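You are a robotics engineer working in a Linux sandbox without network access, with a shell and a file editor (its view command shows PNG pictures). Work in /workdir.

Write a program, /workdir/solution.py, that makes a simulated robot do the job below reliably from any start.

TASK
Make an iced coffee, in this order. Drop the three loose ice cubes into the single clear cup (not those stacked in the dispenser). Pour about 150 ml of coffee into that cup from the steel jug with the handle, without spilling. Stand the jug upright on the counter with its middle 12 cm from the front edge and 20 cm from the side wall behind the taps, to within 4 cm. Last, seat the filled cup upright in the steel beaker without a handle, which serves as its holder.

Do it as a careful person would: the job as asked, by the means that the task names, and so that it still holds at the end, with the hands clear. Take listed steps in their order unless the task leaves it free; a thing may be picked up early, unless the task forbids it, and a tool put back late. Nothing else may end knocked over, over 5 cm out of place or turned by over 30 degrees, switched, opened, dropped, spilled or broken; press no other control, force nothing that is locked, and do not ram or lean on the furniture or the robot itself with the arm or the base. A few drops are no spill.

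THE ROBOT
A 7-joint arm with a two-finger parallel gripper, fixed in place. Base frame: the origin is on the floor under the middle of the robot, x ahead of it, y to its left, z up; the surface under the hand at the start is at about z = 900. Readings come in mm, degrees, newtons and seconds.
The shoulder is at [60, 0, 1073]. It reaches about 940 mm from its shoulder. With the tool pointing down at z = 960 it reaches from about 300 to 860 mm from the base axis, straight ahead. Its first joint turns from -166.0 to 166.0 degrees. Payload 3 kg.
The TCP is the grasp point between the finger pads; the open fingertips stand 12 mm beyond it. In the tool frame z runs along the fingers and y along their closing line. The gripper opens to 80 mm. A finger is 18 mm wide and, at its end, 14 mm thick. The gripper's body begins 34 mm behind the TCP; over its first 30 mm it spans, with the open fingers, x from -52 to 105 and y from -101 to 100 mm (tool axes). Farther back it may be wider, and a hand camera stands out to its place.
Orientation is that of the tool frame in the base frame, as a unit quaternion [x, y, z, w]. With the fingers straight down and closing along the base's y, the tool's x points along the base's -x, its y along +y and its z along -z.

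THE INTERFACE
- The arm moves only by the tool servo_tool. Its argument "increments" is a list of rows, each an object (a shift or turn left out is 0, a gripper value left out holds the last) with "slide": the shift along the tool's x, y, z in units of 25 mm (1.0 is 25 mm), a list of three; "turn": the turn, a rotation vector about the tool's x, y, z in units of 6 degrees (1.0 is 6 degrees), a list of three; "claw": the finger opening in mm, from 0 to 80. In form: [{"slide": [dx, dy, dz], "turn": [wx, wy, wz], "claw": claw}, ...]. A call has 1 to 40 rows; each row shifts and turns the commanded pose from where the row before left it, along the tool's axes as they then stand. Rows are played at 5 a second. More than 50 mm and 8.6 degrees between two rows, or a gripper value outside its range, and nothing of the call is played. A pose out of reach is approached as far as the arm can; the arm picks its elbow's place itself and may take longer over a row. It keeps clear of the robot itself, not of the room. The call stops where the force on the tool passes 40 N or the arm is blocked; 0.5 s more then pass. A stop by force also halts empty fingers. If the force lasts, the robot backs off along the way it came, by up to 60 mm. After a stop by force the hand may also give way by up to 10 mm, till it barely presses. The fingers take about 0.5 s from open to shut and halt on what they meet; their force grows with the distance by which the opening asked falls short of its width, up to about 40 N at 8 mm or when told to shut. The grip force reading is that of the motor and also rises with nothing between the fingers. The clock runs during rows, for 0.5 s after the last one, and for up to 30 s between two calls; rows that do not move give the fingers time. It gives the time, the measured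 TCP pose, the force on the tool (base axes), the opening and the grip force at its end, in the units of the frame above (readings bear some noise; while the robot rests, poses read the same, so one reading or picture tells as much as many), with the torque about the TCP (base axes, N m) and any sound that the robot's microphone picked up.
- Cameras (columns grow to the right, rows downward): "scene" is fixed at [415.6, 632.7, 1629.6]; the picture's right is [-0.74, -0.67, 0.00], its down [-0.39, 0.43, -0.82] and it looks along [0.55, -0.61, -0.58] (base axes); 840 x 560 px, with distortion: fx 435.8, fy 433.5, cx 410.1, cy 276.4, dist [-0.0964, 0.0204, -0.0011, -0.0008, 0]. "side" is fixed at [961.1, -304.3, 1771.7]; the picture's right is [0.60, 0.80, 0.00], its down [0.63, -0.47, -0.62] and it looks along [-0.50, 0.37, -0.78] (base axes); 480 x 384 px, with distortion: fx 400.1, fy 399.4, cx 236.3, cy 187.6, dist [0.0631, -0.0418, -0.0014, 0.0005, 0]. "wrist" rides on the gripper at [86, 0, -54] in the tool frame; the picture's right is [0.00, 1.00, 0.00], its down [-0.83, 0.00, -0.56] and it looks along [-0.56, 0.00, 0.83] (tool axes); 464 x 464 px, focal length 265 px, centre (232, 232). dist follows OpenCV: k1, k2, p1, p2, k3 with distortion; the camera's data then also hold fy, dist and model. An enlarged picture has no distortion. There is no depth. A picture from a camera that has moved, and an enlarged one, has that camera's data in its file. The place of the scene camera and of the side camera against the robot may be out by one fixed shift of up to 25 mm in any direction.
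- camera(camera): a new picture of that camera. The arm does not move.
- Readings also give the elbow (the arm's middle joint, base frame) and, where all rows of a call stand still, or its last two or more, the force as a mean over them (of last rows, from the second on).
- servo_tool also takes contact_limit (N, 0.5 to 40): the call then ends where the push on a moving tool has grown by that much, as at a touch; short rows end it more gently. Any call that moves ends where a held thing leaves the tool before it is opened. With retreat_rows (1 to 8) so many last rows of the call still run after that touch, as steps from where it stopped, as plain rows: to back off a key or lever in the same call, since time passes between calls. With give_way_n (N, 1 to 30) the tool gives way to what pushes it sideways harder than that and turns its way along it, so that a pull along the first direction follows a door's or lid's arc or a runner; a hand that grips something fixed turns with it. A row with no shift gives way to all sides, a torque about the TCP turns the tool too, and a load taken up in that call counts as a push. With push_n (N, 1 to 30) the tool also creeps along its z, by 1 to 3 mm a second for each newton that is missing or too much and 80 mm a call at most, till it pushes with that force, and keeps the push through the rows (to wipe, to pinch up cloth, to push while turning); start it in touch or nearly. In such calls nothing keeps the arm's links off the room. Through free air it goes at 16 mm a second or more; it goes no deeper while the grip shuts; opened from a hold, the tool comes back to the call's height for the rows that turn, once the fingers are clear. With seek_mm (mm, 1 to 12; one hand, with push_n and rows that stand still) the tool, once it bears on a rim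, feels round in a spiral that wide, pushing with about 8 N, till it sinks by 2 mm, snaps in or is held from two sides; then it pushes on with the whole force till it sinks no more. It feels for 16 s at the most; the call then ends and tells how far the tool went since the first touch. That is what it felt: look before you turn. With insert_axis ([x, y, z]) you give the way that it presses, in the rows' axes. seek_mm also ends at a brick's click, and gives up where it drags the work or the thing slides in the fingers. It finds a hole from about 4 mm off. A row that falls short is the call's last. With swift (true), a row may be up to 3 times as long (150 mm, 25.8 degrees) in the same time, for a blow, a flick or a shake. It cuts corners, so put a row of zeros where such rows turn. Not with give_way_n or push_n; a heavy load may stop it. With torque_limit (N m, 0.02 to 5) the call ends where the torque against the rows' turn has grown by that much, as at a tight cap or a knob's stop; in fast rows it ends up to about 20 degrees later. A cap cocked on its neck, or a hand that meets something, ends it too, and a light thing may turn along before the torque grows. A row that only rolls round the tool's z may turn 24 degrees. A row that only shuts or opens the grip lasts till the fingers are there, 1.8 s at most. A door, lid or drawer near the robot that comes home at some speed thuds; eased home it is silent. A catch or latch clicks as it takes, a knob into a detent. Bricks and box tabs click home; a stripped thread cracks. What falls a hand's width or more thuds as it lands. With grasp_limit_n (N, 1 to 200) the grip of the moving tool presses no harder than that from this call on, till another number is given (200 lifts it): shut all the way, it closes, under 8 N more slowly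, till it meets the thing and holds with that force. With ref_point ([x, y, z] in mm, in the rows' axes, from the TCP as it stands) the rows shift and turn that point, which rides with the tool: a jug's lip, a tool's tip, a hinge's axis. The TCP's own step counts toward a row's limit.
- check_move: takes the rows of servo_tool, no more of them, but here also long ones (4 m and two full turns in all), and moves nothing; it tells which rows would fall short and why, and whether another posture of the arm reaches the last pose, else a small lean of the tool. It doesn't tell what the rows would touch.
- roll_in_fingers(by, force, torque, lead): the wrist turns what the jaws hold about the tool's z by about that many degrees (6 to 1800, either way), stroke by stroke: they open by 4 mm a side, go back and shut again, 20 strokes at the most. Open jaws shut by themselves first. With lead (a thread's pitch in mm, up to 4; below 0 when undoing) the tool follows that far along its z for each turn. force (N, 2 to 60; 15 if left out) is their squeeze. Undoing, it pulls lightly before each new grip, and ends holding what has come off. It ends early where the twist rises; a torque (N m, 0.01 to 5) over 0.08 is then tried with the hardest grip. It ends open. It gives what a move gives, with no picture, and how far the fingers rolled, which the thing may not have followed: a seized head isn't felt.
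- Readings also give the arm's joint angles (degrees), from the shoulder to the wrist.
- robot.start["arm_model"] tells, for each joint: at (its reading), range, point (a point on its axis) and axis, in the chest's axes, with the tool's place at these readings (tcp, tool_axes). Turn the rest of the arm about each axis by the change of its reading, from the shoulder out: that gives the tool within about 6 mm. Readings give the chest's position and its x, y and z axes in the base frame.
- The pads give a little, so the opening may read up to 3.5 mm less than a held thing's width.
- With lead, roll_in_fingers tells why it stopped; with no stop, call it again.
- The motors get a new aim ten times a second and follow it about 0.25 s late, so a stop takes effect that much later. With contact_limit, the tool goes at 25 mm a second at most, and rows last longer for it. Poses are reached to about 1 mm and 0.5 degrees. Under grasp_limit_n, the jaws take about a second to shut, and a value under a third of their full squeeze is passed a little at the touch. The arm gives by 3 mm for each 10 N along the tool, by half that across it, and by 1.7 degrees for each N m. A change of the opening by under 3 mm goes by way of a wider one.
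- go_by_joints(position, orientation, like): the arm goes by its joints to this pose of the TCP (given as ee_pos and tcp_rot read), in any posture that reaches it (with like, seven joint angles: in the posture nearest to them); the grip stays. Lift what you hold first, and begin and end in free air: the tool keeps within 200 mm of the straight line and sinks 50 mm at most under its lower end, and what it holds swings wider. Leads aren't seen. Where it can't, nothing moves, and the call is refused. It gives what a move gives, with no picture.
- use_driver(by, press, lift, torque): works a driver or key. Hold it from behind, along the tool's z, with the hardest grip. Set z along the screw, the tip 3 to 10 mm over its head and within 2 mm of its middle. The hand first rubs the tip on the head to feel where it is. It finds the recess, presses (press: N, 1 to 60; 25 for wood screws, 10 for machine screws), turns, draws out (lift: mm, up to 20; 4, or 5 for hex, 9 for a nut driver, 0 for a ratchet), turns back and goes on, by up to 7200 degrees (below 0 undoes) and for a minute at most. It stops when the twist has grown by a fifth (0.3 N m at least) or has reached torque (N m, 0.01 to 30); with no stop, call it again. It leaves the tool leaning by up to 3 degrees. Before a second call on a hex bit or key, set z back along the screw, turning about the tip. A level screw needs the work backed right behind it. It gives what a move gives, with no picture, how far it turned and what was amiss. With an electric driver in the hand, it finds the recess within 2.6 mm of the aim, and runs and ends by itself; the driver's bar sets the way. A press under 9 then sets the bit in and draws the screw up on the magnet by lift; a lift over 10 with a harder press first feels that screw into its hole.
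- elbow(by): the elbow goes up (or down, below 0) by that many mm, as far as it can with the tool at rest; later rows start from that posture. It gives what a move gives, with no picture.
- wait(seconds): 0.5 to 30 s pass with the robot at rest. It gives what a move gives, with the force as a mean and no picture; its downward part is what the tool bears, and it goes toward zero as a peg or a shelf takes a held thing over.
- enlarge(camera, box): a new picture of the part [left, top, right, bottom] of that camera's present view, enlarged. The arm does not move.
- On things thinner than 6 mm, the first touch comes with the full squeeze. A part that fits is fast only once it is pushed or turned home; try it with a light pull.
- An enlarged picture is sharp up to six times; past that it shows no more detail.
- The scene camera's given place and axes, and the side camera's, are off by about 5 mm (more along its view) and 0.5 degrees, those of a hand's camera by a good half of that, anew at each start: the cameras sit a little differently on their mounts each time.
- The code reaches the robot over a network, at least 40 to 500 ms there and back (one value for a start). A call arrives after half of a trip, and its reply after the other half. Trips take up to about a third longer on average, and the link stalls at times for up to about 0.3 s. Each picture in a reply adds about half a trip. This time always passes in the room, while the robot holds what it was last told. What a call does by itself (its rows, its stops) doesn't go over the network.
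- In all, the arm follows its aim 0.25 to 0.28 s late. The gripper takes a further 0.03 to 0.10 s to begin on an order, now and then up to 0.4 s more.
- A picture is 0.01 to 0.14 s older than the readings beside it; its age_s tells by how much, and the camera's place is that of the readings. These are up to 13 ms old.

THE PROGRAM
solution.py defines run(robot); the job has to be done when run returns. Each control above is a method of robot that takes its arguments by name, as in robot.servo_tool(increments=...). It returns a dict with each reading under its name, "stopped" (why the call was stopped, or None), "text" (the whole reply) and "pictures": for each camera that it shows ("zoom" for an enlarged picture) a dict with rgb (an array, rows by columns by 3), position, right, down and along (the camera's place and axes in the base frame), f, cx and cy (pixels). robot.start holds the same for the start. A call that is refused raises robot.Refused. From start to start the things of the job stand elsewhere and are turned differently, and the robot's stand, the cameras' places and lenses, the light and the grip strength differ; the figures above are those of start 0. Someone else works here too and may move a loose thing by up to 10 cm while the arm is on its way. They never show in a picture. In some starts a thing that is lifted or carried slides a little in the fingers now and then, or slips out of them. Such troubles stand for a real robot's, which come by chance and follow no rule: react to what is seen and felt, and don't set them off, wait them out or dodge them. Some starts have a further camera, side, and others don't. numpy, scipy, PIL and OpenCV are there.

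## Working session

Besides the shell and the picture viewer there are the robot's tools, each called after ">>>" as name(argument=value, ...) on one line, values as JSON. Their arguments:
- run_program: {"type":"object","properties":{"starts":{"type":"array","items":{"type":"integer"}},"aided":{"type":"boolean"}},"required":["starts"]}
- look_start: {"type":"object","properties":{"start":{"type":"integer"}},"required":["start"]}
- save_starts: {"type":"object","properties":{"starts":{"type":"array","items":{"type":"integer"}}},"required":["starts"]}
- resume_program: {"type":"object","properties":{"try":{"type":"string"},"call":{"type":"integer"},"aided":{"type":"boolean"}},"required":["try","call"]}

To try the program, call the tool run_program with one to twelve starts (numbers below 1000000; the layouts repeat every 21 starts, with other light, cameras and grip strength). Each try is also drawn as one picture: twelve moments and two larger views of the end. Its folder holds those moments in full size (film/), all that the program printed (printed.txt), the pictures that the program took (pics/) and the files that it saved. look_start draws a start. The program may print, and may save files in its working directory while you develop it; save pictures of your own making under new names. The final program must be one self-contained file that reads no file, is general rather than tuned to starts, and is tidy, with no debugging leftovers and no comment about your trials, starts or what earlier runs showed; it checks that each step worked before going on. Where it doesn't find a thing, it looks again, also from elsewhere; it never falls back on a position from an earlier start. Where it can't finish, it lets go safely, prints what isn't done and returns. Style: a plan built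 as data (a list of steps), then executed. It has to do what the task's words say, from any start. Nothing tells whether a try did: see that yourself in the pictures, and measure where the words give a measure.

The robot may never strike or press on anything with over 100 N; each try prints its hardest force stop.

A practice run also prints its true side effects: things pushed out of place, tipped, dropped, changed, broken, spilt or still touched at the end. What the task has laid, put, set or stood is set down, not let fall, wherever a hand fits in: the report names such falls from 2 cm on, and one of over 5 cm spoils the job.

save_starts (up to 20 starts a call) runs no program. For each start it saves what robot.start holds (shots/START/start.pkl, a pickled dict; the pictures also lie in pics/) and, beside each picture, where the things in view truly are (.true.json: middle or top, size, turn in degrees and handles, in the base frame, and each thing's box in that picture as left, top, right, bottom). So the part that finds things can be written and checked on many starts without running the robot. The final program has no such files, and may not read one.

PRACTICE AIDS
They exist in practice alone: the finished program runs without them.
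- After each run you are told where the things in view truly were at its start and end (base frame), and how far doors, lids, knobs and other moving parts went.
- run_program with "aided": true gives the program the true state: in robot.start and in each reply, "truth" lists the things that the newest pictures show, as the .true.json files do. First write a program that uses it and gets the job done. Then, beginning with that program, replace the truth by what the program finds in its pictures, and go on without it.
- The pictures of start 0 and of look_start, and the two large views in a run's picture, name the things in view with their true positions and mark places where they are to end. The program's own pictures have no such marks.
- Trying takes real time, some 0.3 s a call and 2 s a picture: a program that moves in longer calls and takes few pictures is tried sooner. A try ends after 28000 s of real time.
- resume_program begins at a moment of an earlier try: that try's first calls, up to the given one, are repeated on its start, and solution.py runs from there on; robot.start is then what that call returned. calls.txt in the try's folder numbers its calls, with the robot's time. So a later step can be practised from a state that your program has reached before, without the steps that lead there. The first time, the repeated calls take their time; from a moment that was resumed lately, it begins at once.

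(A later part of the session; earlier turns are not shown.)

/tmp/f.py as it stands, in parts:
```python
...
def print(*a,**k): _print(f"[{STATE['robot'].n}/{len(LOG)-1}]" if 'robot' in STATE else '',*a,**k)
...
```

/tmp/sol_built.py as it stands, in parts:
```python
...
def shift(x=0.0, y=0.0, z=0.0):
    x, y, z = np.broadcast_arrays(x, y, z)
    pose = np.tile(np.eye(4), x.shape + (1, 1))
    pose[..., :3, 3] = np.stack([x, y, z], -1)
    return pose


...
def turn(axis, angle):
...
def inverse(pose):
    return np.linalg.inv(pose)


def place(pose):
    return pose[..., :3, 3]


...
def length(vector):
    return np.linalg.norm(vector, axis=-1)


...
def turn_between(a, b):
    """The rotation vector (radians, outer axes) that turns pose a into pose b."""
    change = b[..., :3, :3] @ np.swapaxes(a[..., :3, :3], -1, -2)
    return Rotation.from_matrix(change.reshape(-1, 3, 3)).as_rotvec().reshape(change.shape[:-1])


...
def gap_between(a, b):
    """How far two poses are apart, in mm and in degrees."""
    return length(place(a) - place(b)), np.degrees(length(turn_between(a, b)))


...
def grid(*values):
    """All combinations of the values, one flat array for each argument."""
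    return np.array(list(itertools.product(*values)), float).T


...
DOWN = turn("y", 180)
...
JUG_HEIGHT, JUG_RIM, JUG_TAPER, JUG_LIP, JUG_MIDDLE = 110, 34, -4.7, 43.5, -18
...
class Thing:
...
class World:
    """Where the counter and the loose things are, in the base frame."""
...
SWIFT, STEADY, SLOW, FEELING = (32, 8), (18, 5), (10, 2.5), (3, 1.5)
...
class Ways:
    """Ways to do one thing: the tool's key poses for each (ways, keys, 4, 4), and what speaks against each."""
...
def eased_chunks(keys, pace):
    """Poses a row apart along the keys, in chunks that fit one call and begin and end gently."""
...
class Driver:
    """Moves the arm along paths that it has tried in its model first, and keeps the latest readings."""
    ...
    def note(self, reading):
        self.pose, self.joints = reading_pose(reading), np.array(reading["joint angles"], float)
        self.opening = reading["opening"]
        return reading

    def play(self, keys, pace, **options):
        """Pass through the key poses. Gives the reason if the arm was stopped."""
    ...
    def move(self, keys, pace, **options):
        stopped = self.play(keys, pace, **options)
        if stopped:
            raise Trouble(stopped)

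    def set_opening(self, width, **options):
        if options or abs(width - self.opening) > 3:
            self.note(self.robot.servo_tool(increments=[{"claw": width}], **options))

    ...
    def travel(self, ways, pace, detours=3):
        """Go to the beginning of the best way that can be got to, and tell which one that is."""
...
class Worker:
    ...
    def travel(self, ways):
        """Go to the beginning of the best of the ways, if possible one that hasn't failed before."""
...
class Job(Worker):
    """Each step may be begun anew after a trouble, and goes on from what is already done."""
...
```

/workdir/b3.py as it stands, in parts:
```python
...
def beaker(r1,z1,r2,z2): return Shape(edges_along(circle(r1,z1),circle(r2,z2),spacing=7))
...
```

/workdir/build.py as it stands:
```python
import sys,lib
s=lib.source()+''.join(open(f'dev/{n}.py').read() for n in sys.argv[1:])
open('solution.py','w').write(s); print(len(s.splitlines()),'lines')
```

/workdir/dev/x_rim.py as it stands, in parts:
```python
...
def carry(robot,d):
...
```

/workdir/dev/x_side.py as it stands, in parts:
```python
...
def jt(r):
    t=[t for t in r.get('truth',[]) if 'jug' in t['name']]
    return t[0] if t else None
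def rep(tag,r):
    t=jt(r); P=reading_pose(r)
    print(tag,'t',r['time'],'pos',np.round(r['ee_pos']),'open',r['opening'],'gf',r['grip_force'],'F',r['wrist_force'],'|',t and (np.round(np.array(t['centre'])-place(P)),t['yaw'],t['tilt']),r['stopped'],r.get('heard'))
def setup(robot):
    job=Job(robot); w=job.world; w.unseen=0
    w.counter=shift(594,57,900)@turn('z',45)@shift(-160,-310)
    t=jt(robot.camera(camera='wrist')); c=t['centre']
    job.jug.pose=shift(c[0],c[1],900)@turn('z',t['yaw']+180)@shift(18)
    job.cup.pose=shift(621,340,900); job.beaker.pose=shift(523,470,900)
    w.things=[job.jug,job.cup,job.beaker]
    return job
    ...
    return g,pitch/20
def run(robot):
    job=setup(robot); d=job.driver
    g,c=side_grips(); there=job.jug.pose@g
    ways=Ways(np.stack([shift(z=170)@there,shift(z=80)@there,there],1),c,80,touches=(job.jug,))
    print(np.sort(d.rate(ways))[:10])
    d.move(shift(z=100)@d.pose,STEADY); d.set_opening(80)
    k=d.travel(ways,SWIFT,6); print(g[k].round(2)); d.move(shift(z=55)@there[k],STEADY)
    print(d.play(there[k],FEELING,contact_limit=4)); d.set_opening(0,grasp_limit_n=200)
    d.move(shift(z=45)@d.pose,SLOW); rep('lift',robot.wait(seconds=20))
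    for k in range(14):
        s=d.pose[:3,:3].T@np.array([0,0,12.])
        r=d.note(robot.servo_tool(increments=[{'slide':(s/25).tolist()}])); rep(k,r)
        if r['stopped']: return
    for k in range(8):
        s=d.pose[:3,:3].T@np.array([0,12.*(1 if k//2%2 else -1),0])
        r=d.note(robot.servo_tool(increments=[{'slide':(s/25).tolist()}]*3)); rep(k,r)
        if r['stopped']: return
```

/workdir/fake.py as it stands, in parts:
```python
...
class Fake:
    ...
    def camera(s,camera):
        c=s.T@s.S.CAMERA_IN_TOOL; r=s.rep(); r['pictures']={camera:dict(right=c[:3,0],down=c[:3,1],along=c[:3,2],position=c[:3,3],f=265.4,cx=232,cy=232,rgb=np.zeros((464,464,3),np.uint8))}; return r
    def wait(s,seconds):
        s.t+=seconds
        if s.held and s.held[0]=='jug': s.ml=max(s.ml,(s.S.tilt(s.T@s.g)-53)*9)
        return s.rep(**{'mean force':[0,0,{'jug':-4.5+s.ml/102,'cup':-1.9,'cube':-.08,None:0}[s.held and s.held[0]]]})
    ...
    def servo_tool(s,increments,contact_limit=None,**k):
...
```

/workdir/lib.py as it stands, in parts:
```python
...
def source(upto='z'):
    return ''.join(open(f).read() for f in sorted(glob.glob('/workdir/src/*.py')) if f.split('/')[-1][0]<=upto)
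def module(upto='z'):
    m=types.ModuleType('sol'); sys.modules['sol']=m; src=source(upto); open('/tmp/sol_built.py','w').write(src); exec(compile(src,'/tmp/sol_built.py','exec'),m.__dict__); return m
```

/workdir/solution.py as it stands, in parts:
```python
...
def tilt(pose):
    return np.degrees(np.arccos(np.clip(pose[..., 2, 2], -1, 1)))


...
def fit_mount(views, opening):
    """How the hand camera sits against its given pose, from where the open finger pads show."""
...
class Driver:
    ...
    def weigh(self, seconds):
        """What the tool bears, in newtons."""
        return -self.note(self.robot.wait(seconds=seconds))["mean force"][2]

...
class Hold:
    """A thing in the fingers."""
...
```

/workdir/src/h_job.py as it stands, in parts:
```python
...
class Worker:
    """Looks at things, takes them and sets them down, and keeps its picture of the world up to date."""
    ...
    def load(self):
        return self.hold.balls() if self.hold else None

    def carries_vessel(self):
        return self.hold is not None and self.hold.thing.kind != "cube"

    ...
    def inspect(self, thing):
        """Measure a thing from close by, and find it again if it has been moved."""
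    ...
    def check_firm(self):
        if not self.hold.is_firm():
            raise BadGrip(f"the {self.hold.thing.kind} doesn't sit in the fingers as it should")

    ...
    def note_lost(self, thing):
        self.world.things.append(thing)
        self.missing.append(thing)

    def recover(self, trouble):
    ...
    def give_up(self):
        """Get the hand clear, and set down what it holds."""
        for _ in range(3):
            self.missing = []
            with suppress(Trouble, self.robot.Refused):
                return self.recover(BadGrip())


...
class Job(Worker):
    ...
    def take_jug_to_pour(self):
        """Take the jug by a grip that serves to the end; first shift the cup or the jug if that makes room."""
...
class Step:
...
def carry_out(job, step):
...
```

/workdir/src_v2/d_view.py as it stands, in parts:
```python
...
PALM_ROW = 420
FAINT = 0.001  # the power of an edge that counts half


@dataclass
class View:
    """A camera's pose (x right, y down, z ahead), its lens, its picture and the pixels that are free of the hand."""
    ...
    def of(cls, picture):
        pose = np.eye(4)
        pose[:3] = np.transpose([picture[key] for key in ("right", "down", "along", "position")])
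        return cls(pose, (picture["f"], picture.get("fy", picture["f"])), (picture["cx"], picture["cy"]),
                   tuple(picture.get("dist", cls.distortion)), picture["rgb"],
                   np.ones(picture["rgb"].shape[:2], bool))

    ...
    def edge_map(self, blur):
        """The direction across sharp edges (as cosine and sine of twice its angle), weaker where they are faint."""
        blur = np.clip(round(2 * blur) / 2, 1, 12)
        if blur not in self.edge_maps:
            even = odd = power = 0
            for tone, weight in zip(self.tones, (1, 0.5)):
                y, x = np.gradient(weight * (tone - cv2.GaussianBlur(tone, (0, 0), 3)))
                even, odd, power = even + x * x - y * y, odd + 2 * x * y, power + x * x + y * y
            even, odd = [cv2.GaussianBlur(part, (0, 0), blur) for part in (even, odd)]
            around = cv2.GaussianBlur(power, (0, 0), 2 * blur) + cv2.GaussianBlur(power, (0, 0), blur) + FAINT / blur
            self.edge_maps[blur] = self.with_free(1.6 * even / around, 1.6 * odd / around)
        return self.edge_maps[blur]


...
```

>>> resume_program(try="040_start122", call=100, aided=true)

```text
start 122: the program ran to its end; ended at 284 s after 31 calls; force stops 0; side effects: milk jug is still touched; picture: runs/045_start122/film.png
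truly, at the start (base frame, mm): ice cube middle [658.0, 105.0, 909.0], turned 34.0 degrees; plastic cup middle [841.0, 320.0, 959.0], turned 172.0 degrees; ice cube middle [617.0, 115.0, 909.0], turned 45.0 degrees; ice cube middle [717.0, -82.0, 909.0], turned 138.0 degrees; steel milk jug middle [512.0, 238.0, 955.0], turned -101.0 degrees; right counter corner top [594.0, 57.0, 900.0], turned -45.0 degrees; steel beaker middle [523.0, 470.0, 944.0], turned 39.0 degrees
truly, at the end (base frame, mm): ice cube middle [607.0, 332.0, 922.0], turned 114.0 degrees; plastic cup middle [621.0, 340.0, 959.0], turned 125.0 degrees; ice cube middle [629.0, 334.0, 921.0], turned 15.0 degrees; ice cube middle [622.0, 355.0, 921.0], turned 8.0 degrees; steel milk jug middle [512.0, 312.0, 1168.0], turned -99.0 degrees; right counter corner top [594.0, 57.0, 900.0], turned -45.0 degrees; steel beaker middle [523.0, 470.0, 944.0], turned 39.0 degrees; right pick-up tray middle [354.0, 320.0, 916.0], slid to 0.0 (shut 0.0, open 135.0); middle pick-up tray middle [211.0, 464.0, 916.0], slid to 0.0 (shut 0.0, open 135.0)
truly, parts that move: right pick-up tray slides from 0 (shut) to 135 (open) mm: 0 at the start, 0 to 0 on the way, 0 at the end; middle pick-up tray slides from 0 (shut) to 135 (open) mm: 0 at the start, 0 to 0 on the way, 0 at the end
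[[-9.700e-01  2.600e-01  2.000e-02  9.370e+00]
 [ 2.600e-01  9.600e-01  8.000e-02  3.498e+01]
 [-0.000e+00  8.000e-02 -1.000e+00  8.309e+01]
 [ 0.000e+00  0.000e+00  0.000e+00  1.000e+00]]
None
lift t 254.2 pos [ 483.  273. 1028.] open 4.2 gf 24.2 F [0.7, 0.4, -3.8] | (array([ 28., -32., -29.]), -98.0, 1) None None
0 t 255.3 pos [ 483.  273. 1040.] open 4.2 gf 24.1 F [0.1, 0.5, -4.7] | (array([ 28., -32., -29.]), -98.0, 1) None None
23 t 283.6 pos [ 483.  344. 1196.] open 4.2 gf 24.0 F [0.1, -0.3, -4.1] | (array([ 29., -32., -29.]), -98.0, 1) None None
```

```bash
cd /workdir; python3 - <<'E'
s=open('dev/x_side.py').read()
a=s.index('def setup'); 
s=s[:a]+'''
def run(robot):
    d=Driver(robot,World(None)); last=None
    moves=[(0,-12,0)]*3+[(0,12,0)]*3+[(0,-12,0)]*3+[(0,12,0)]*3+[(0,-12,0)]*3+[(0,12,0)]*3+[(0,0,12)]*16
    for k,m in enumerate(moves):
        r=d.note(robot.servo_tool(increments=[{'slide':(d.pose[:3,:3].T@np.array(m)/25).tolist()}])); t=jt(r); now=np.array(t['centre'])-r['ee_pos']
        if last is None or length(now-last)>2.5 or k==len(moves)-1: rep(k,r)
        last=now
        if r['stopped'] or r['opening']<1: return
'''
open('dev/x_lat.py','w').write(s)
E
python3 build.py x_lat
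```

```text
1568 lines
```

>>> resume_program(try="040_start122", call=109, aided=true)

```text
start 122: the program ran to its end; ended at 307 s after 28 calls; force stops 0; side effects: milk jug tipped; spilled 240 ml or g; milk jug was dropped, not set down; something was spilt; picture: runs/046_start122/film.png
truly, at the start (base frame, mm): ice cube middle [658.0, 105.0, 909.0], turned 34.0 degrees; plastic cup middle [841.0, 320.0, 959.0], turned 172.0 degrees; ice cube middle [617.0, 115.0, 909.0], turned 45.0 degrees; ice cube middle [717.0, -82.0, 909.0], turned 138.0 degrees; steel milk jug middle [512.0, 238.0, 955.0], turned -101.0 degrees; right counter corner top [594.0, 57.0, 900.0], turned -45.0 degrees; steel beaker middle [523.0, 470.0, 944.0], turned 39.0 degrees
truly, at the end (base frame, mm): ice cube middle [607.0, 332.0, 922.0], turned 114.0 degrees; plastic cup middle [621.0, 340.0, 959.0], turned 125.0 degrees; ice cube middle [629.0, 334.0, 921.0], turned 15.0 degrees; ice cube middle [622.0, 355.0, 921.0], turned 8.0 degrees; steel milk jug middle [416.0, 246.0, 966.0], turned -69.0 degrees; right counter corner top [594.0, 57.0, 900.0], turned -45.0 degrees; steel beaker middle [523.0, 470.0, 944.0], turned 39.0 degrees; right pick-up tray middle [354.0, 320.0, 916.0], slid to 0.0 (shut 0.0, open 135.0); middle pick-up tray middle [211.0, 464.0, 916.0], slid to 0.0 (shut 0.0, open 135.0)
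truly, parts that move: right pick-up tray slides from 0 (shut) to 135 (open) mm: 0 at the start, 0 to 0 on the way, 0 at the end; middle pick-up tray slides from 0 (shut) to 135 (open) mm: 0 at the start, 0 to 0 on the way, 0 at the end
0 t 278.5 pos [ 482.  233. 1028.] open 4.6 gf 23.8 F [0.5, 0.2, -4.7] | (array([ 28.,  -7., -32.]), -100.0, 2) None None
27 t 306.6 pos [ 481.  244. 1149.] open 0.0 gf 17.1 F [-0.2, 0.7, -1.1] | (array([ -69.,   -4., -184.]), -73.0, 60) None thud
```

```bash
cd /workdir; python3 - <<'E'
s=open('dev/x_rim.py').read()
a=s.index('def run(robot)'); 
s=s[:a]+'''
def run(robot):
    d=Driver(robot,World(None))
    robot.wait(seconds=3.3)
    d.set_opening(0,grasp_limit_n=200)
    d.move(shift(z=45)@d.pose,SLOW); rep('lift',robot.wait(seconds=2))
    carry(robot,d)
'''
open('dev/x_same.py','w').write(s)
E
python3 build.py x_same
```

```text
1584 lines
```

>>> resume_program(try="040_start122", call=105, aided=true)

```text
start 122: the program ran to its end; ended at 292 s after 28 calls; force stops 0; side effects: milk jug is still touched; picture: runs/047_start122/film.png
truly, at the start (base frame, mm): ice cube middle [658.0, 105.0, 909.0], turned 34.0 degrees; plastic cup middle [841.0, 320.0, 959.0], turned 172.0 degrees; ice cube middle [617.0, 115.0, 909.0], turned 45.0 degrees; ice cube middle [717.0, -82.0, 909.0], turned 138.0 degrees; steel milk jug middle [512.0, 238.0, 955.0], turned -101.0 degrees; right counter corner top [594.0, 57.0, 900.0], turned -45.0 degrees; steel beaker middle [523.0, 470.0, 944.0], turned 39.0 degrees
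truly, at the end (base frame, mm): ice cube middle [607.0, 332.0, 922.0], turned 114.0 degrees; plastic cup middle [621.0, 340.0, 959.0], turned 125.0 degrees; ice cube middle [629.0, 334.0, 921.0], turned 15.0 degrees; ice cube middle [622.0, 355.0, 921.0], turned 8.0 degrees; steel milk jug middle [506.0, 310.0, 1146.0], turned -104.0 degrees; right counter corner top [594.0, 57.0, 900.0], turned -45.0 degrees; steel beaker middle [523.0, 470.0, 944.0], turned 39.0 degrees; right pick-up tray middle [354.0, 320.0, 916.0], slid to 0.0 (shut 0.0, open 135.0); middle pick-up tray middle [211.0, 464.0, 916.0], slid to 0.0 (shut 0.0, open 135.0)
truly, parts that move: right pick-up tray slides from 0 (shut) to 135 (open) mm: 0 at the start, 0 to 0 on the way, 0 at the end; middle pick-up tray slides from 0 (shut) to 135 (open) mm: 0 at the start, 0 to 0 on the way, 0 at the end
lift t 262.9 pos [ 482.  245. 1030.] open 4.6 gf 23.7 F [0.2, 1.4, -4.4] | (array([ 24.,  -7., -53.]), -105.0, 3) None None
0 t 264.0 pos [ 482.  244. 1042.] open 4.6 gf 24.0 F [0.0, -0.2, -4.8] | (array([ 25.,  -7., -53.]), -104.0, 3) None None
23 t 291.8 pos [ 482.  317. 1198.] open 4.6 gf 23.6 F [-0.3, -0.5, -4.2] | (array([ 24.,  -7., -52.]), -104.0, 3) None None
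```

```bash
cd /workdir; cat > dev/x_stat.py <<'E'

NAMES={'ice cube':'cube','plastic cup':'cup','steel milk jug':'jug','steel beaker':'beaker'}
def true_pose(t):
    k=NAMES[t['name']]; c=t['centre']; z=t.get('foot_top_z',[900])[0]
    if k=='jug': return shift(c[0],c[1],z)@turn('z',t['yaw']+180)@shift(18)
    return shift(c[0],c[1],z)@turn('z',t['yaw'])
def true_counter(T):
    c=[t for t in T if t['name']=='right counter corner'][0]
    return shift(*c['top'])@turn('z',c['yaw']+90)@shift(-160,-310)
def jt(r):
    t=[t for t in r.get('truth',[]) if 'jug' in t['name']]
    return t[0] if t else None
def rows_to(d,keys,pace):
    poses=np.concatenate(list(eased_chunks(np.concatenate([d.pose[None],np.reshape(keys,(-1,4,4))]),pace)))
    steps=inverse(np.concatenate([d.pose[None],poses[:-1]]))@poses; turns=np.degrees(turn_between(np.eye(4),steps))
    return [{"slide":(s/25).tolist(),"turn":(t/6).tolist()} for s,t in zip(place(steps),turns)]
def cycles(robot,n):
    job=Job(robot); w=job.world; T=robot.start['truth']; d=job.driver
    w.counter=true_counter(T); w.unseen=0
    w.things=[Thing(NAMES[t['name']],None,true_pose(t)) for t in T if t['name'] in NAMES]
    jug=[t for t in w.things if t.kind=='jug'][0]
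    right,back,blind=grid((0,1),(0,15,30),(0,1))
    G=turn('z',np.where(right,180-back,back))@shift(0,JUG_RIM,JUG_HEIGHT)@turn('x',-JUG_TAPER)@shift(z=-DEPTH)@DOWN@turn('z',180*(right==blind))
    d.set_opening(28)
    for tries in range(3):
        there=jug.pose@G
        k=d.travel(Ways(np.stack([shift(z=100)@there,shift(z=220)@there,there],1),np.zeros(len(G)),28,touches=(jug,)),SWIFT)
        p=true_pose(jt(robot.camera(camera='wrist')) or jt(robot.camera(camera='scene'))); moved=length(place(p)-place(jug.pose)); jug.pose=p
        if moved<5: break
    g=G[k]; d.move(shift(z=50)@jug.pose@g,STEADY)
    print('descent',d.play(jug.pose@g@shift(z=8),FEELING,contact_limit=3),'depth',(JUG_HEIGHT+900-d.pose[2,3]).round(1))
    d.move(jug.pose@g,SLOW)
    out=[]
    try:
      for c in range(n):
        z0=d.pose[2,3]
        r=d.note(robot.servo_tool(increments=[{'claw':0}]+rows_to(d,shift(z=220)@d.pose,STEADY))); t=jt(r)
        if c==0: print('gf',r['grip_force'],'F',r['wrist_force'])
        if r['stopped'] or r['opening']<1: out.append(f"DROP {r['stopped']} {t and t['tilt']}"); 
        if r['stopped'] or r['opening']<1:
            if not t or t['tilt']>5: return
            d.set_opening(28); d.move(shift(z=90)@true_pose(t)@g,STEADY); d.move(true_pose(t)@g,SLOW); continue
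        if not t: out.append('?'); t={'centre':[0,0,d.pose[2,3]-z0+955],'tilt':0,'foot_top_z':[d.pose[2,3]-z0+900]}
        s=d.pose[2,3]-z0+955-t['centre'][2]; out.append('.' if abs(s)<2.5 and t['tilt']<4 else f"{s:.0f}/{t['tilt']}")
        r=d.note(robot.servo_tool(increments=rows_to(d,shift(z=900.5-t['foot_top_z'][0])@d.pose,STEADY)+[{},{'claw':28}])); t=jt(r)
        if t and max(gap_between(d.pose,true_pose(t)@g))>2.5: d.move(true_pose(t)@g,SLOW)
    finally: print(' '.join(out))
DEPTH=30
def run(robot):
    cycles(robot,24)
    raise SystemExit('experiment over')
E
sed -i "s/raise SystemExit('experiment over')/raise ValueError('experiment over')/" dev/x_stat.py; python3 build.py x_stat
```

```text
1602 lines
```

>>> run_program(starts=[122,103,104,110,7], aided=true)

```text
start 122: the program crashed; ended at 256 s after 83 calls; force stops 0; side effects: spilled 62 ml or g; milk jug is still touched; something was spilt; picture: runs/048_start122/film.png
truly, at the start (base frame, mm): ice cube middle [658.0, 105.0, 909.0], turned 34.0 degrees; plastic cup middle [841.0, 320.0, 959.0], turned 172.0 degrees; ice cube middle [617.0, 115.0, 909.0], turned 45.0 degrees; ice cube middle [717.0, -82.0, 909.0], turned 138.0 degrees; steel milk jug middle [512.0, 238.0, 955.0], turned -101.0 degrees; right counter corner top [594.0, 57.0, 900.0], turned -45.0 degrees; steel beaker middle [523.0, 470.0, 944.0], turned 39.0 degrees
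truly, at the end (base frame, mm): ice cube middle [658.0, 105.0, 909.0], turned 34.0 degrees; plastic cup middle [841.0, 320.0, 959.0], turned 172.0 degrees; ice cube middle [617.0, 115.0, 909.0], turned 45.0 degrees; ice cube middle [717.0, -82.0, 909.0], turned 138.0 degrees; steel milk jug middle [467.0, 200.0, 955.0], turned -105.0 degrees; right counter corner top [594.0, 57.0, 900.0], turned -45.0 degrees; steel beaker middle [523.0, 470.0, 944.0], turned 39.0 degrees; right pick-up tray middle [354.0, 320.0, 916.0], slid to -0.0 (shut 0.0, open 135.0); middle pick-up tray middle [211.0, 464.0, 916.0], slid to 0.0 (shut 0.0, open 135.0)
truly, parts that move: right pick-up tray slides from 0 (shut) to 135 (open) mm: 0 at the start, 0 to 0 on the way, -0 at the end; middle pick-up tray slides from 0 (shut) to 135 (open) mm: 0 at the start, 0 to 0 on the way, 0 at the end
descent stopped in row 19: the force on the tool changed by as much as was asked; the commanded pose now lies on the row's line, as far along as the tool got depth 28.4
gf 24.0 F [0.0, 0.0, -4.7]
38/3 DROP stopped in row 10: the held thing left the tool; the commanded pose is now the measured one 0 8/1 4/1 DROP stopped in row 10: the held thing left the tool; the commanded pose is now the measured one 0 . . . . . . . DROP stopped in row 10: the held thing left the tool; the commanded pose is now the measured one 0 . . . . . DROP stopped in row 10: the held thing left the tool; the commanded pose is now the measured one 0 . DROP stopped in row 16: the held thing left the tool; the commanded pose is now the measured one 0 . . 5/1
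Traceback (most recent call last):
  File "solution.py", line 1602, in run
    raise ValueError('experiment over')
ValueError: experiment over

start 103: the program crashed; ended at 28 s after 10 calls; force stops 0; side effects: milk jug tipped; spilled 171 ml or g; milk jug was dropped, not set down; something was spilt; picture: runs/048_start103/film.png
truly, at the start (base frame, mm): ice cube middle [368.0, -128.0, 909.0], turned 139.0 degrees; plastic cup middle [666.0, 323.0, 959.0], turned 5.0 degrees; ice cube middle [412.0, -74.0, 909.0], turned -104.0 degrees; ice cube middle [433.0, -184.0, 909.0], turned -159.0 degrees; steel milk jug middle [367.0, 222.0, 955.0], turned 146.0 degrees; right counter corner top [360.0, 20.0, 900.0], turned -90.0 degrees; steel beaker middle [859.0, 341.0, 944.0], turned 95.0 degrees; right pick-up tray middle [377.0, 376.0, 916.0], slid to 0.0 (shut 0.0, open 135.0)
truly, at the end (base frame, mm): ice cube middle [368.0, -128.0, 909.0], turned 139.0 degrees; plastic cup middle [666.0, 323.0, 959.0], turned 5.0 degrees; ice cube middle [412.0, -74.0, 909.0], turned -104.0 degrees; steel milk jug middle [430.0, 183.0, 932.0], turned 74.0 degrees; right counter corner top [360.0, 20.0, 900.0], turned -90.0 degrees; steel beaker middle [859.0, 341.0, 944.0], turned 95.0 degrees; right pick-up tray middle [377.0, 376.0, 916.0], slid to 0.0 (shut 0.0, open 135.0)
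truly, parts that move: right pick-up tray slides from 0 (shut) to 135 (open) mm: 0 at the start, 0 to 0 on the way, 0 at the end; middle pick-up tray slides from 0 (shut) to 135 (open) mm: 0 at the start, 0 to 0 on the way, 0 at the end
descent stopped in row 20: the force on the tool changed by as much as was asked; the commanded pose now lies on the row's line, as far along as the tool got depth 28.4
gf 29.5 F [0.9, 0.2, -5.1]
. DROP stopped in row 17: the held thing left the tool; the commanded pose is now the measured one 94
Traceback (most recent call last):
  File "solution.py", line 1602, in run
    raise ValueError('experiment over')
ValueError: experiment over

start 104: the program crashed; ended at 255 s after 81 calls; force stops 0; side effects: spilled 26 ml or g; milk jug is still touched; something was spilt; picture: runs/048_start104/film.png
truly, at the start (base frame, mm): ice cube middle [349.0, -235.0, 909.0], turned 26.0 degrees; plastic cup middle [634.0, 198.0, 959.0], turned 98.0 degrees; ice cube middle [380.0, -193.0, 909.0], turned -108.0 degrees; ice cube middle [449.0, -255.0, 909.0], turned 161.0 degrees; steel milk jug middle [303.0, 91.0, 955.0], turned -176.0 degrees; right counter corner top [360.0, -80.0, 900.0], turned -90.0 degrees; steel beaker middle [833.0, 367.0, 944.0], turned 116.0 degrees; americano key middle [905.0, -34.0, 1254.0], slid to -0.0 (shut 0.0, open 2.0); hot water key middle [888.0, -81.0, 1254.0], slid to -0.0 (shut 0.0, open 2.0); lungo key middle [922.0, 13.0, 1254.0], slid to -0.0 (shut 0.0, open 2.0); rinse key middle [871.0, -128.0, 1254.0], slid to -0.0 (shut 0.0, open 2.0); double key middle [940.0, 60.0, 1254.0], slid to -0.0 (shut 0.0, open 2.0); standby key middle [961.0, 116.0, 1325.0], slid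 to -0.0 (shut 0.0, open 2.0); stop key middle [854.0, -175.0, 1254.0], slid to -0.0 (shut 0.0, open 2.0); espresso key middle [957.0, 107.0, 1254.0], slid to -0.0 (shut 0.0, open 2.0)
truly, at the end (base frame, mm): ice cube middle [342.0, -241.0, 909.0], turned 40.0 degrees; plastic cup middle [634.0, 198.0, 959.0], turned 98.0 degrees; ice cube middle [-57.0, -220.0, 56.0], turned 70.0 degrees; ice cube middle [449.0, -255.0, 909.0], turned 161.0 degrees; steel milk jug middle [359.0, -194.0, 955.0], turned -166.0 degrees; right counter corner top [360.0, -80.0, 900.0], turned -90.0 degrees; steel beaker middle [833.0, 367.0, 944.0], turned 116.0 degrees
truly, parts that move: americano key slides from 0 (shut) to 2 (open) mm: -0 at the start, -0 to -0 on the way, -0 at the end; hot water key slides from 0 (shut) to 2 (open) mm: -0 at the start, -0 to -0 on the way, -0 at the end; lungo key slides from 0 (shut) to 2 (open) mm: -0 at the start, -0 to -0 on the way, -0 at the end; rinse key slides from 0 (shut) to 2 (open) mm: -0 at the start, -0 to -0 on the way, -0 at the end; double key slides from 0 (shut) to 2 (open) mm: -0 at the start, -0 to -0 on the way, -0 at the end; standby key slides from 0 (shut) to 2 (open) mm: -0 at the start, -0 to -0 on the way, -0 at the end; stop key slides from 0 (shut) to 2 (open) mm: -0 at the start, -0 to -0 on the way, -0 at the end; espresso key slides from 0 (shut) to 2 (open) mm: -0 at the start, -0 to -0 on the way, -0 at the end
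descent stopped in row 20: the force on the tool changed by as much as was asked; the commanded pose now lies on the row's line, as far along as the tool got depth 28.6
gf 20.3 F [0.0, -0.2, -3.6]
. . . . 35/3 . . . DROP stopped in row 12: the held thing left the tool; the commanded pose is now the measured one 0 . . 8/1 . . . . . . . DROP stopped in row 11: the held thing left the tool; the commanded pose is now the measured one 0 . . 24/1 DROP stopped in row 13: the held thing left the tool; the commanded pose is now the measured one 0
Traceback (most recent call last):
  File "solution.py", line 1602, in run
    raise ValueError('experiment over')
ValueError: experiment over

start 110: the program crashed; ended at 27 s after 10 calls; force stops 0; side effects: milk jug tipped; spilled 236 ml or g; milk jug was dropped, not set down; something was spilt; picture: runs/048_start110/film.png
truly, at the start (base frame, mm): ice cube middle [500.0, 12.0, 909.0], turned -96.0 degrees; plastic cup middle [727.0, 51.0, 959.0], turned 17.0 degrees; ice cube middle [363.0, -95.0, 909.0], turned 164.0 degrees; ice cube middle [471.0, -50.0, 909.0], turned 46.0 degrees; steel milk jug middle [477.0, 118.0, 955.0], turned 144.0 degrees; right counter corner top [410.0, -30.0, 900.0], turned -90.0 degrees; steel beaker middle [865.0, 395.0, 944.0], turned 146.0 degrees; right pick-up tray middle [427.0, 326.0, 916.0], slid to 0.0 (shut 0.0, open 135.0); middle pick-up tray middle [427.0, 529.0, 916.0], slid to 0.0 (shut 0.0, open 135.0)
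truly, at the end (base frame, mm): ice cube middle [500.0, 12.0, 909.0], turned -96.0 degrees; plastic cup middle [727.0, 51.0, 959.0], turned 17.0 degrees; ice cube middle [363.0, -95.0, 909.0], turned 164.0 degrees; ice cube middle [471.0, -50.0, 909.0], turned 46.0 degrees; steel milk jug middle [586.0, 251.0, 942.0], turned 139.0 degrees; right counter corner top [410.0, -30.0, 900.0], turned -90.0 degrees; steel beaker middle [865.0, 395.0, 944.0], turned 146.0 degrees; right pick-up tray middle [427.0, 326.0, 916.0], slid to 0.0 (shut 0.0, open 135.0)
truly, parts that move: right pick-up tray slides from 0 (shut) to 135 (open) mm: 0 at the start, 0 to 0 on the way, 0 at the end; middle pick-up tray slides from 0 (shut) to 135 (open) mm: 0 at the start, 0 to 0 on the way, 0 at the end
descent stopped in row 20: the force on the tool changed by as much as was asked; the commanded pose now lies on the row's line, as far along as the tool got depth 28.3
gf 21.0 F [0.5, -0.4, -4.1]
. DROP stopped in row 17: the held thing left the tool; the commanded pose is now the measured one 94
Traceback (most recent call last):
  File "solution.py", line 1602, in run
    raise ValueError('experiment over')
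ValueError: experiment over

start 7: the program crashed; ended at 244 s after 79 calls; force stops 0; side effects: spilled 16 ml or g; milk jug is still touched; something was spilt; picture: runs/048_start7/film.png
truly, at the start (base frame, mm): ice cube middle [539.0, 510.0, 909.0], turned 5.0 degrees; plastic cup middle [232.0, 766.0, 959.0], turned -15.0 degrees; ice cube middle [423.0, 500.0, 909.0], turned 8.0 degrees; ice cube middle [342.0, 592.0, 909.0], turned -61.0 degrees; steel milk jug middle [217.0, 449.0, 955.0], turned -1.0 degrees; right counter corner top [330.0, 510.0, 900.0], turned 0.0 degrees; steel beaker middle [75.0, 696.0, 944.0], turned -115.0 degrees; iced latte menu tile middle [790.0, 100.0, 1265.0], slid to -0.0 (shut 0.0, open 2.0); soda menu tile middle [790.0, 100.0, 1224.0], slid to -0.0 (shut 0.0, open 2.0)
truly, at the end (base frame, mm): ice cube middle [539.0, 510.0, 909.0], turned 5.0 degrees; plastic cup middle [232.0, 766.0, 959.0], turned -15.0 degrees; ice cube middle [423.0, 500.0, 909.0], turned 8.0 degrees; ice cube middle [342.0, 592.0, 909.0], turned -61.0 degrees; steel milk jug middle [238.0, 374.0, 955.0], turned 41.0 degrees; right counter corner top [330.0, 510.0, 900.0], turned 0.0 degrees; steel beaker middle [75.0, 696.0, 944.0], turned -115.0 degrees; right pick-up tray middle [-26.0, 527.0, 916.0], slid to 0.0 (shut 0.0, open 135.0)
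truly, parts that move: iced latte menu tile slides from 0 (shut) to 2 (open) mm: -0 at the start, -0 to -0 on the way, -0 at the end; soda menu tile slides from 0 (shut) to 2 (open) mm: -0 at the start, -0 to -0 on the way, -0 at the end; right pick-up tray slides from 0 (shut) to 135 (open) mm: 0 at the start, 0 to 0 on the way, 0 at the end; middle pick-up tray slides from 0 (shut) to 135 (open) mm: 0 at the start, 0 to 0 on the way, 0 at the end
descent stopped in row 21: the force on the tool changed by as much as was asked; the commanded pose now lies on the row's line, as far along as the tool got depth 28.7
gf 34.2 F [0.3, -0.5, -5.2]
. . . . . . . . . 14/1 . . 38/2 DROP None 0 . . . . . . . . . .
Traceback (most recent call last):
  File "solution.py", line 1602, in run
    raise ValueError('experiment over')
ValueError: experiment over
```

```bash
cd /workdir; python3 - <<'E'
p='src/d_view.py'; s=open(p).read()
s=s.replace('''FAINT = 0.001  # the power of an edge that counts half
''','''FAINT = 0.001  # the power of an edge that counts half
KEPT_EDGE_MAPS = 3
''')
s=s.replace('''        if blur not in self.edge_maps:
            even = odd = power = 0
''','''        if blur not in self.edge_maps:
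            if len(self.edge_maps) == KEPT_EDGE_MAPS:
                del self.edge_maps[next(iter(self.edge_maps))]
            even = odd = power = 0
''')
open(p,'w').write(s)
p='src/h_job.py'; s=open(p).read()
old='''            world.things.append(thing)
        world.unseen = 0
'''
assert s.count(old)==1
s=s.replace(old,'''            world.things.append(thing)
        world.unseen, self.survey = 0, []
''')
open(p,'w').write(s)
E
OMP_NUM_THREADS=1 python3 r2.py
cat > dev/x_slid.py <<'E'

NAMES={'ice cube':'cube','plastic cup':'cup','steel milk jug':'jug','steel beaker':'beaker'}
def true_pose(t):
    k=NAMES[t['name']]; c=t['centre']
    if k=='jug': return shift(c[0],c[1],900)@turn('z',t['yaw']+180)@shift(18)
    return shift(c[0],c[1],900)@turn('z',t['yaw'])
import json
_pic=Worker.picture
def picture(self):
    v=_pic(self)
    if self.carries_vessel():
        h=self.hold; print('   grip seen',h.seen,'slide %.1f swing %.1f'%(place(h.grip)[2]-place(h.first_grip)[2],tilt(h.grip@inverse(h.first_grip))),'tool z %.0f'%self.driver.pose[2,3])
    return v
Worker.picture=picture
def run(robot):
    job=Job(robot); w=job.world; d=job.driver; w.unseen=0; job.mount=np.array(MOUNT)
    w.counter=shift(*CORNER[:3])@turn('z',CORNER[3]+90)@shift(-160,-310)
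    t=[t for t in robot.camera(camera='wrist')['truth'] if 'jug' in t['name']][0]; print(t,d.pose[2,3])
    job.jug.pose=true_pose(t); job.cup.pose=shift(*CUP,900); job.beaker.pose=shift(*BEAKER,900); w.things=[job.cup,job.beaker]
    job.hold=Hold(job.jug,inverse(job.jug.pose)@shift(z=-220)@d.pose); job.full_weight=d.weigh(10)
    def until_regrip(job):
        job.inspect(job.cup) if job.hold else job.take_jug_to_pour()
        job.check_firm()
    print(carry_out(job,Step('slid',until_regrip)))
    job.give_up()
E
cat > r3.py <<'E'
import sys,json,numpy as np,lib
from PIL import Image
S=lib.module(); s=sys.argv[1]
V=[]
for f,o in ((f'runs/048_start{s}/pics/000_wrist.png',80),):
    j=json.load(open(f[:-3]+'json')); j['rgb']=np.array(Image.open(f).convert('RGB')); V.append(S.View.of(j))
m=S.fit_mount(V,80)
D={'104':((360,-80,900,-90),(634,198),(833,367)),'122':((594,57,900,-45),(841,320),(523,470)),'7':((330,510,900,0),(232,766),(75,696))}[s]
open('solution.py','w').write(lib.source()+open('dev/x_slid.py').read()+f'\nMOUNT={m.tolist()}\nCORNER,CUP,BEAKER={D}\n'); print(m[:3,3])
E
python3 r3.py 122; head -12 runs/048_start122/calls.txt
```

```text
import {'VmHWM': 83, 'VmRSS': 83, 'RssAnon': 39}
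mount {'VmHWM': 179, 'VmRSS': 96, 'RssAnon': 48} 0.352242932
counter {'VmHWM': 264, 'VmRSS': 264, 'RssAnon': 216} 1.182033551 [3, 3, 3, 3, 3, 3, 3, 3, 3]
beaker [522.05 470.83 900.  ] {'VmHWM': 291, 'VmRSS': 269, 'RssAnon': 221} 2.2 27
jug [514.05 256.51 900.  ] {'VmHWM': 291, 'VmRSS': 272, 'RssAnon': 223} 4.0 27
cup [841.13 319.69 900.  ] {'VmHWM': 291, 'VmRSS': 276, 'RssAnon': 228} 5.0 27
cube [715.77 -81.47 900.  ] {'VmHWM': 291, 'VmRSS': 277, 'RssAnon': 229} 6.0 27
cube [615.83 115.84 900.  ] {'VmHWM': 291, 'VmRSS': 277, 'RssAnon': 229} 6.9 27
cube [657.87 106.97 900.  ] {'VmHWM': 291, 'VmRSS': 277, 'RssAnon': 229} 7.9 27
freed {'VmHWM': 291, 'VmRSS': 137, 'RssAnon': 89}
None {'VmHWM': 323, 'VmRSS': 323, 'RssAnon': 275} 10.4764888
[-1.125      -1.59450226  3.4511864 ]
1 1.3 s servo_tool
2 5.8 s servo_tool
3 6.1 s camera
4 8.3 s servo_tool
5 13.0 s servo_tool
6 14.0 s servo_tool
7 18.5 s servo_tool
8 22.5 s servo_tool
9 25.0 s servo_tool
10 27.9 s servo_tool
11 29.2 s servo_tool
12 30.3 s servo_tool
```

>>> resume_program(try="048_start122", call=7, aided=true)

```text
start 122: the program ran to its end; ended at 425 s after 184 calls; force stops 0; side effects: milk jug tipped; spilled 241 ml or g; milk jug was dropped, not set down; something was spilt; picture: runs/049_start122/film.png
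truly, at the start (base frame, mm): ice cube middle [658.0, 105.0, 909.0], turned 34.0 degrees; plastic cup middle [841.0, 320.0, 959.0], turned 172.0 degrees; ice cube middle [617.0, 115.0, 909.0], turned 45.0 degrees; ice cube middle [717.0, -82.0, 909.0], turned 138.0 degrees; steel milk jug middle [512.0, 238.0, 955.0], turned -101.0 degrees; right counter corner top [594.0, 57.0, 900.0], turned -45.0 degrees; steel beaker middle [523.0, 470.0, 944.0], turned 39.0 degrees
truly, at the end (base frame, mm): ice cube middle [658.0, 105.0, 909.0], turned 34.0 degrees; plastic cup middle [842.0, 320.0, 959.0], turned 173.0 degrees; ice cube middle [617.0, 115.0, 909.0], turned 45.0 degrees; ice cube middle [717.0, -82.0, 909.0], turned 138.0 degrees; steel milk jug middle [770.0, 524.0, 932.0], turned 129.0 degrees; right counter corner top [594.0, 57.0, 900.0], turned -45.0 degrees; steel beaker middle [523.0, 470.0, 944.0], turned 39.0 degrees; right pick-up tray middle [354.0, 320.0, 916.0], slid to 0.0 (shut 0.0, open 135.0); middle pick-up tray middle [211.0, 464.0, 916.0], slid to 0.0 (shut 0.0, open 135.0)
truly, parts that move: right pick-up tray slides from 0 (shut) to 135 (open) mm: 0 at the start, 0 to 0 on the way, 0 at the end; middle pick-up tray slides from 0 (shut) to 135 (open) mm: 0 at the start, 0 to 0 on the way, 0 at the end; espresso key slides from 0 (shut) to 2 (open) mm: -0 at the start, -0 to -0 on the way, -0 at the end; ristretto key slides from 0 (shut) to 2 (open) mm: -0 at the start, -0 to -0 on the way, -0 at the end; soda menu tile slides from 0 (shut) to 2 (open) mm: -0 at the start, -0 to -0 on the way, -0 at the end; iced latte menu tile slides from 0 (shut) to 2 (open) mm: -0 at the start, -0 to -0 on the way, -0 at the end; iced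 coffee menu tile slides from 0 (shut) to 2 (open) mm: -0 at the start, -0 to -0 on the way, -0 at the end; americano menu tile slides from 0 (shut) to 2 (open) mm: -0 at the start, -0 to -0 on the way, -0 at the end
{'name': 'steel milk jug', 'centre': [507.0, 239.0, 1137.0], 'size': [125.0, 86.0, 110.0], 'yaw': -99.0, 'tilt': 3, 'foot_top_z': [1079.0, 1195.0], 'handles': [[498.0, 178.0, 1151.0]]} 1201.3
slid: stopped in row 29: the held thing left the tool; the commanded pose is now the measured one
slid: the jug isn't to be seen
slid: the jug isn't to be seen
slid: the jug isn't to be seen
slid: the jug isn't to be seen
slid: the jug isn't to be seen
slid: the jug isn't to be seen
slid: the jug isn't to be seen
False
```

```bash
cd /workdir; tail -c 200 src/c_world.py | cat -A | tail -5; head -c 120 src/d_view.py | cat -A | head -5; python3 - <<'E'
import re
p='/workdir/src/c_world.py'; s=open(p).read(); open(p,'w').write(s.rstrip('\n')+'\n')
E
python3 build.py; diff solution.py v/solution_b.py; python3 -c "
import re;s=open('/workdir/solution.py').read();print(len(re.findall(r'\n\n\n\n',s)),max(map(len,s.splitlines())));compile(s,'s','exec')"; cp solution.py v/solution_c.py; OMP_NUM_THREADS=1 timeout 200 python3 fake.py 0 2>&1 | tail -3
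(for i in $(seq 1 500); do free -m | awk '/Mem/{print $3}' >> /workdir/v/mem.txt; sleep 5; done) >/dev/null 2>&1 &
```

```text
), -1, 0)$
            for middle, radius, top in STAND[k < 5:]:$
                room = np.minimum(room, (cylinder_distance(points, middle, radius, 0, top) - balls[:, 3]).min(-1))$
        return room$
$
$
$
# ---------------------------------------------------------------- pictures$
$
WRIST_SIZE, WRIST_FOCUS = 464, 265.4$
1553 lines
367a368
> 
373d373
< KEPT_EDGE_MAPS = 3
436,437d435
<             if len(self.edge_maps) == KEPT_EDGE_MAPS:
<                 del self.edge_maps[next(iter(self.edge_maps))]
1358c1356
<         world.unseen, self.survey = 0, []
---
>         world.unseen = 0
0 120
0 t 357 [168/58] cpu 16 pictures 59 rooms [ 38.2  23.   -0.4 -60.8] cub0 cub20 cub10 jug11 cup14 []
```

```bash
cd /workdir; sed -i 's/^        world.unseen, self.survey = 0, \[\]$/        world.unseen = 0\n        self.survey = []/' src/h_job.py; python3 build.py; cp solution.py v/solution_c.py; diff solution.py v/solution_b.py
```

```text
1554 lines
367a368
> 
373d373
< KEPT_EDGE_MAPS = 3
436,437d435
<             if len(self.edge_maps) == KEPT_EDGE_MAPS:
<                 del self.edge_maps[next(iter(self.edge_maps))]
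1359d1356
<         self.survey = []
```

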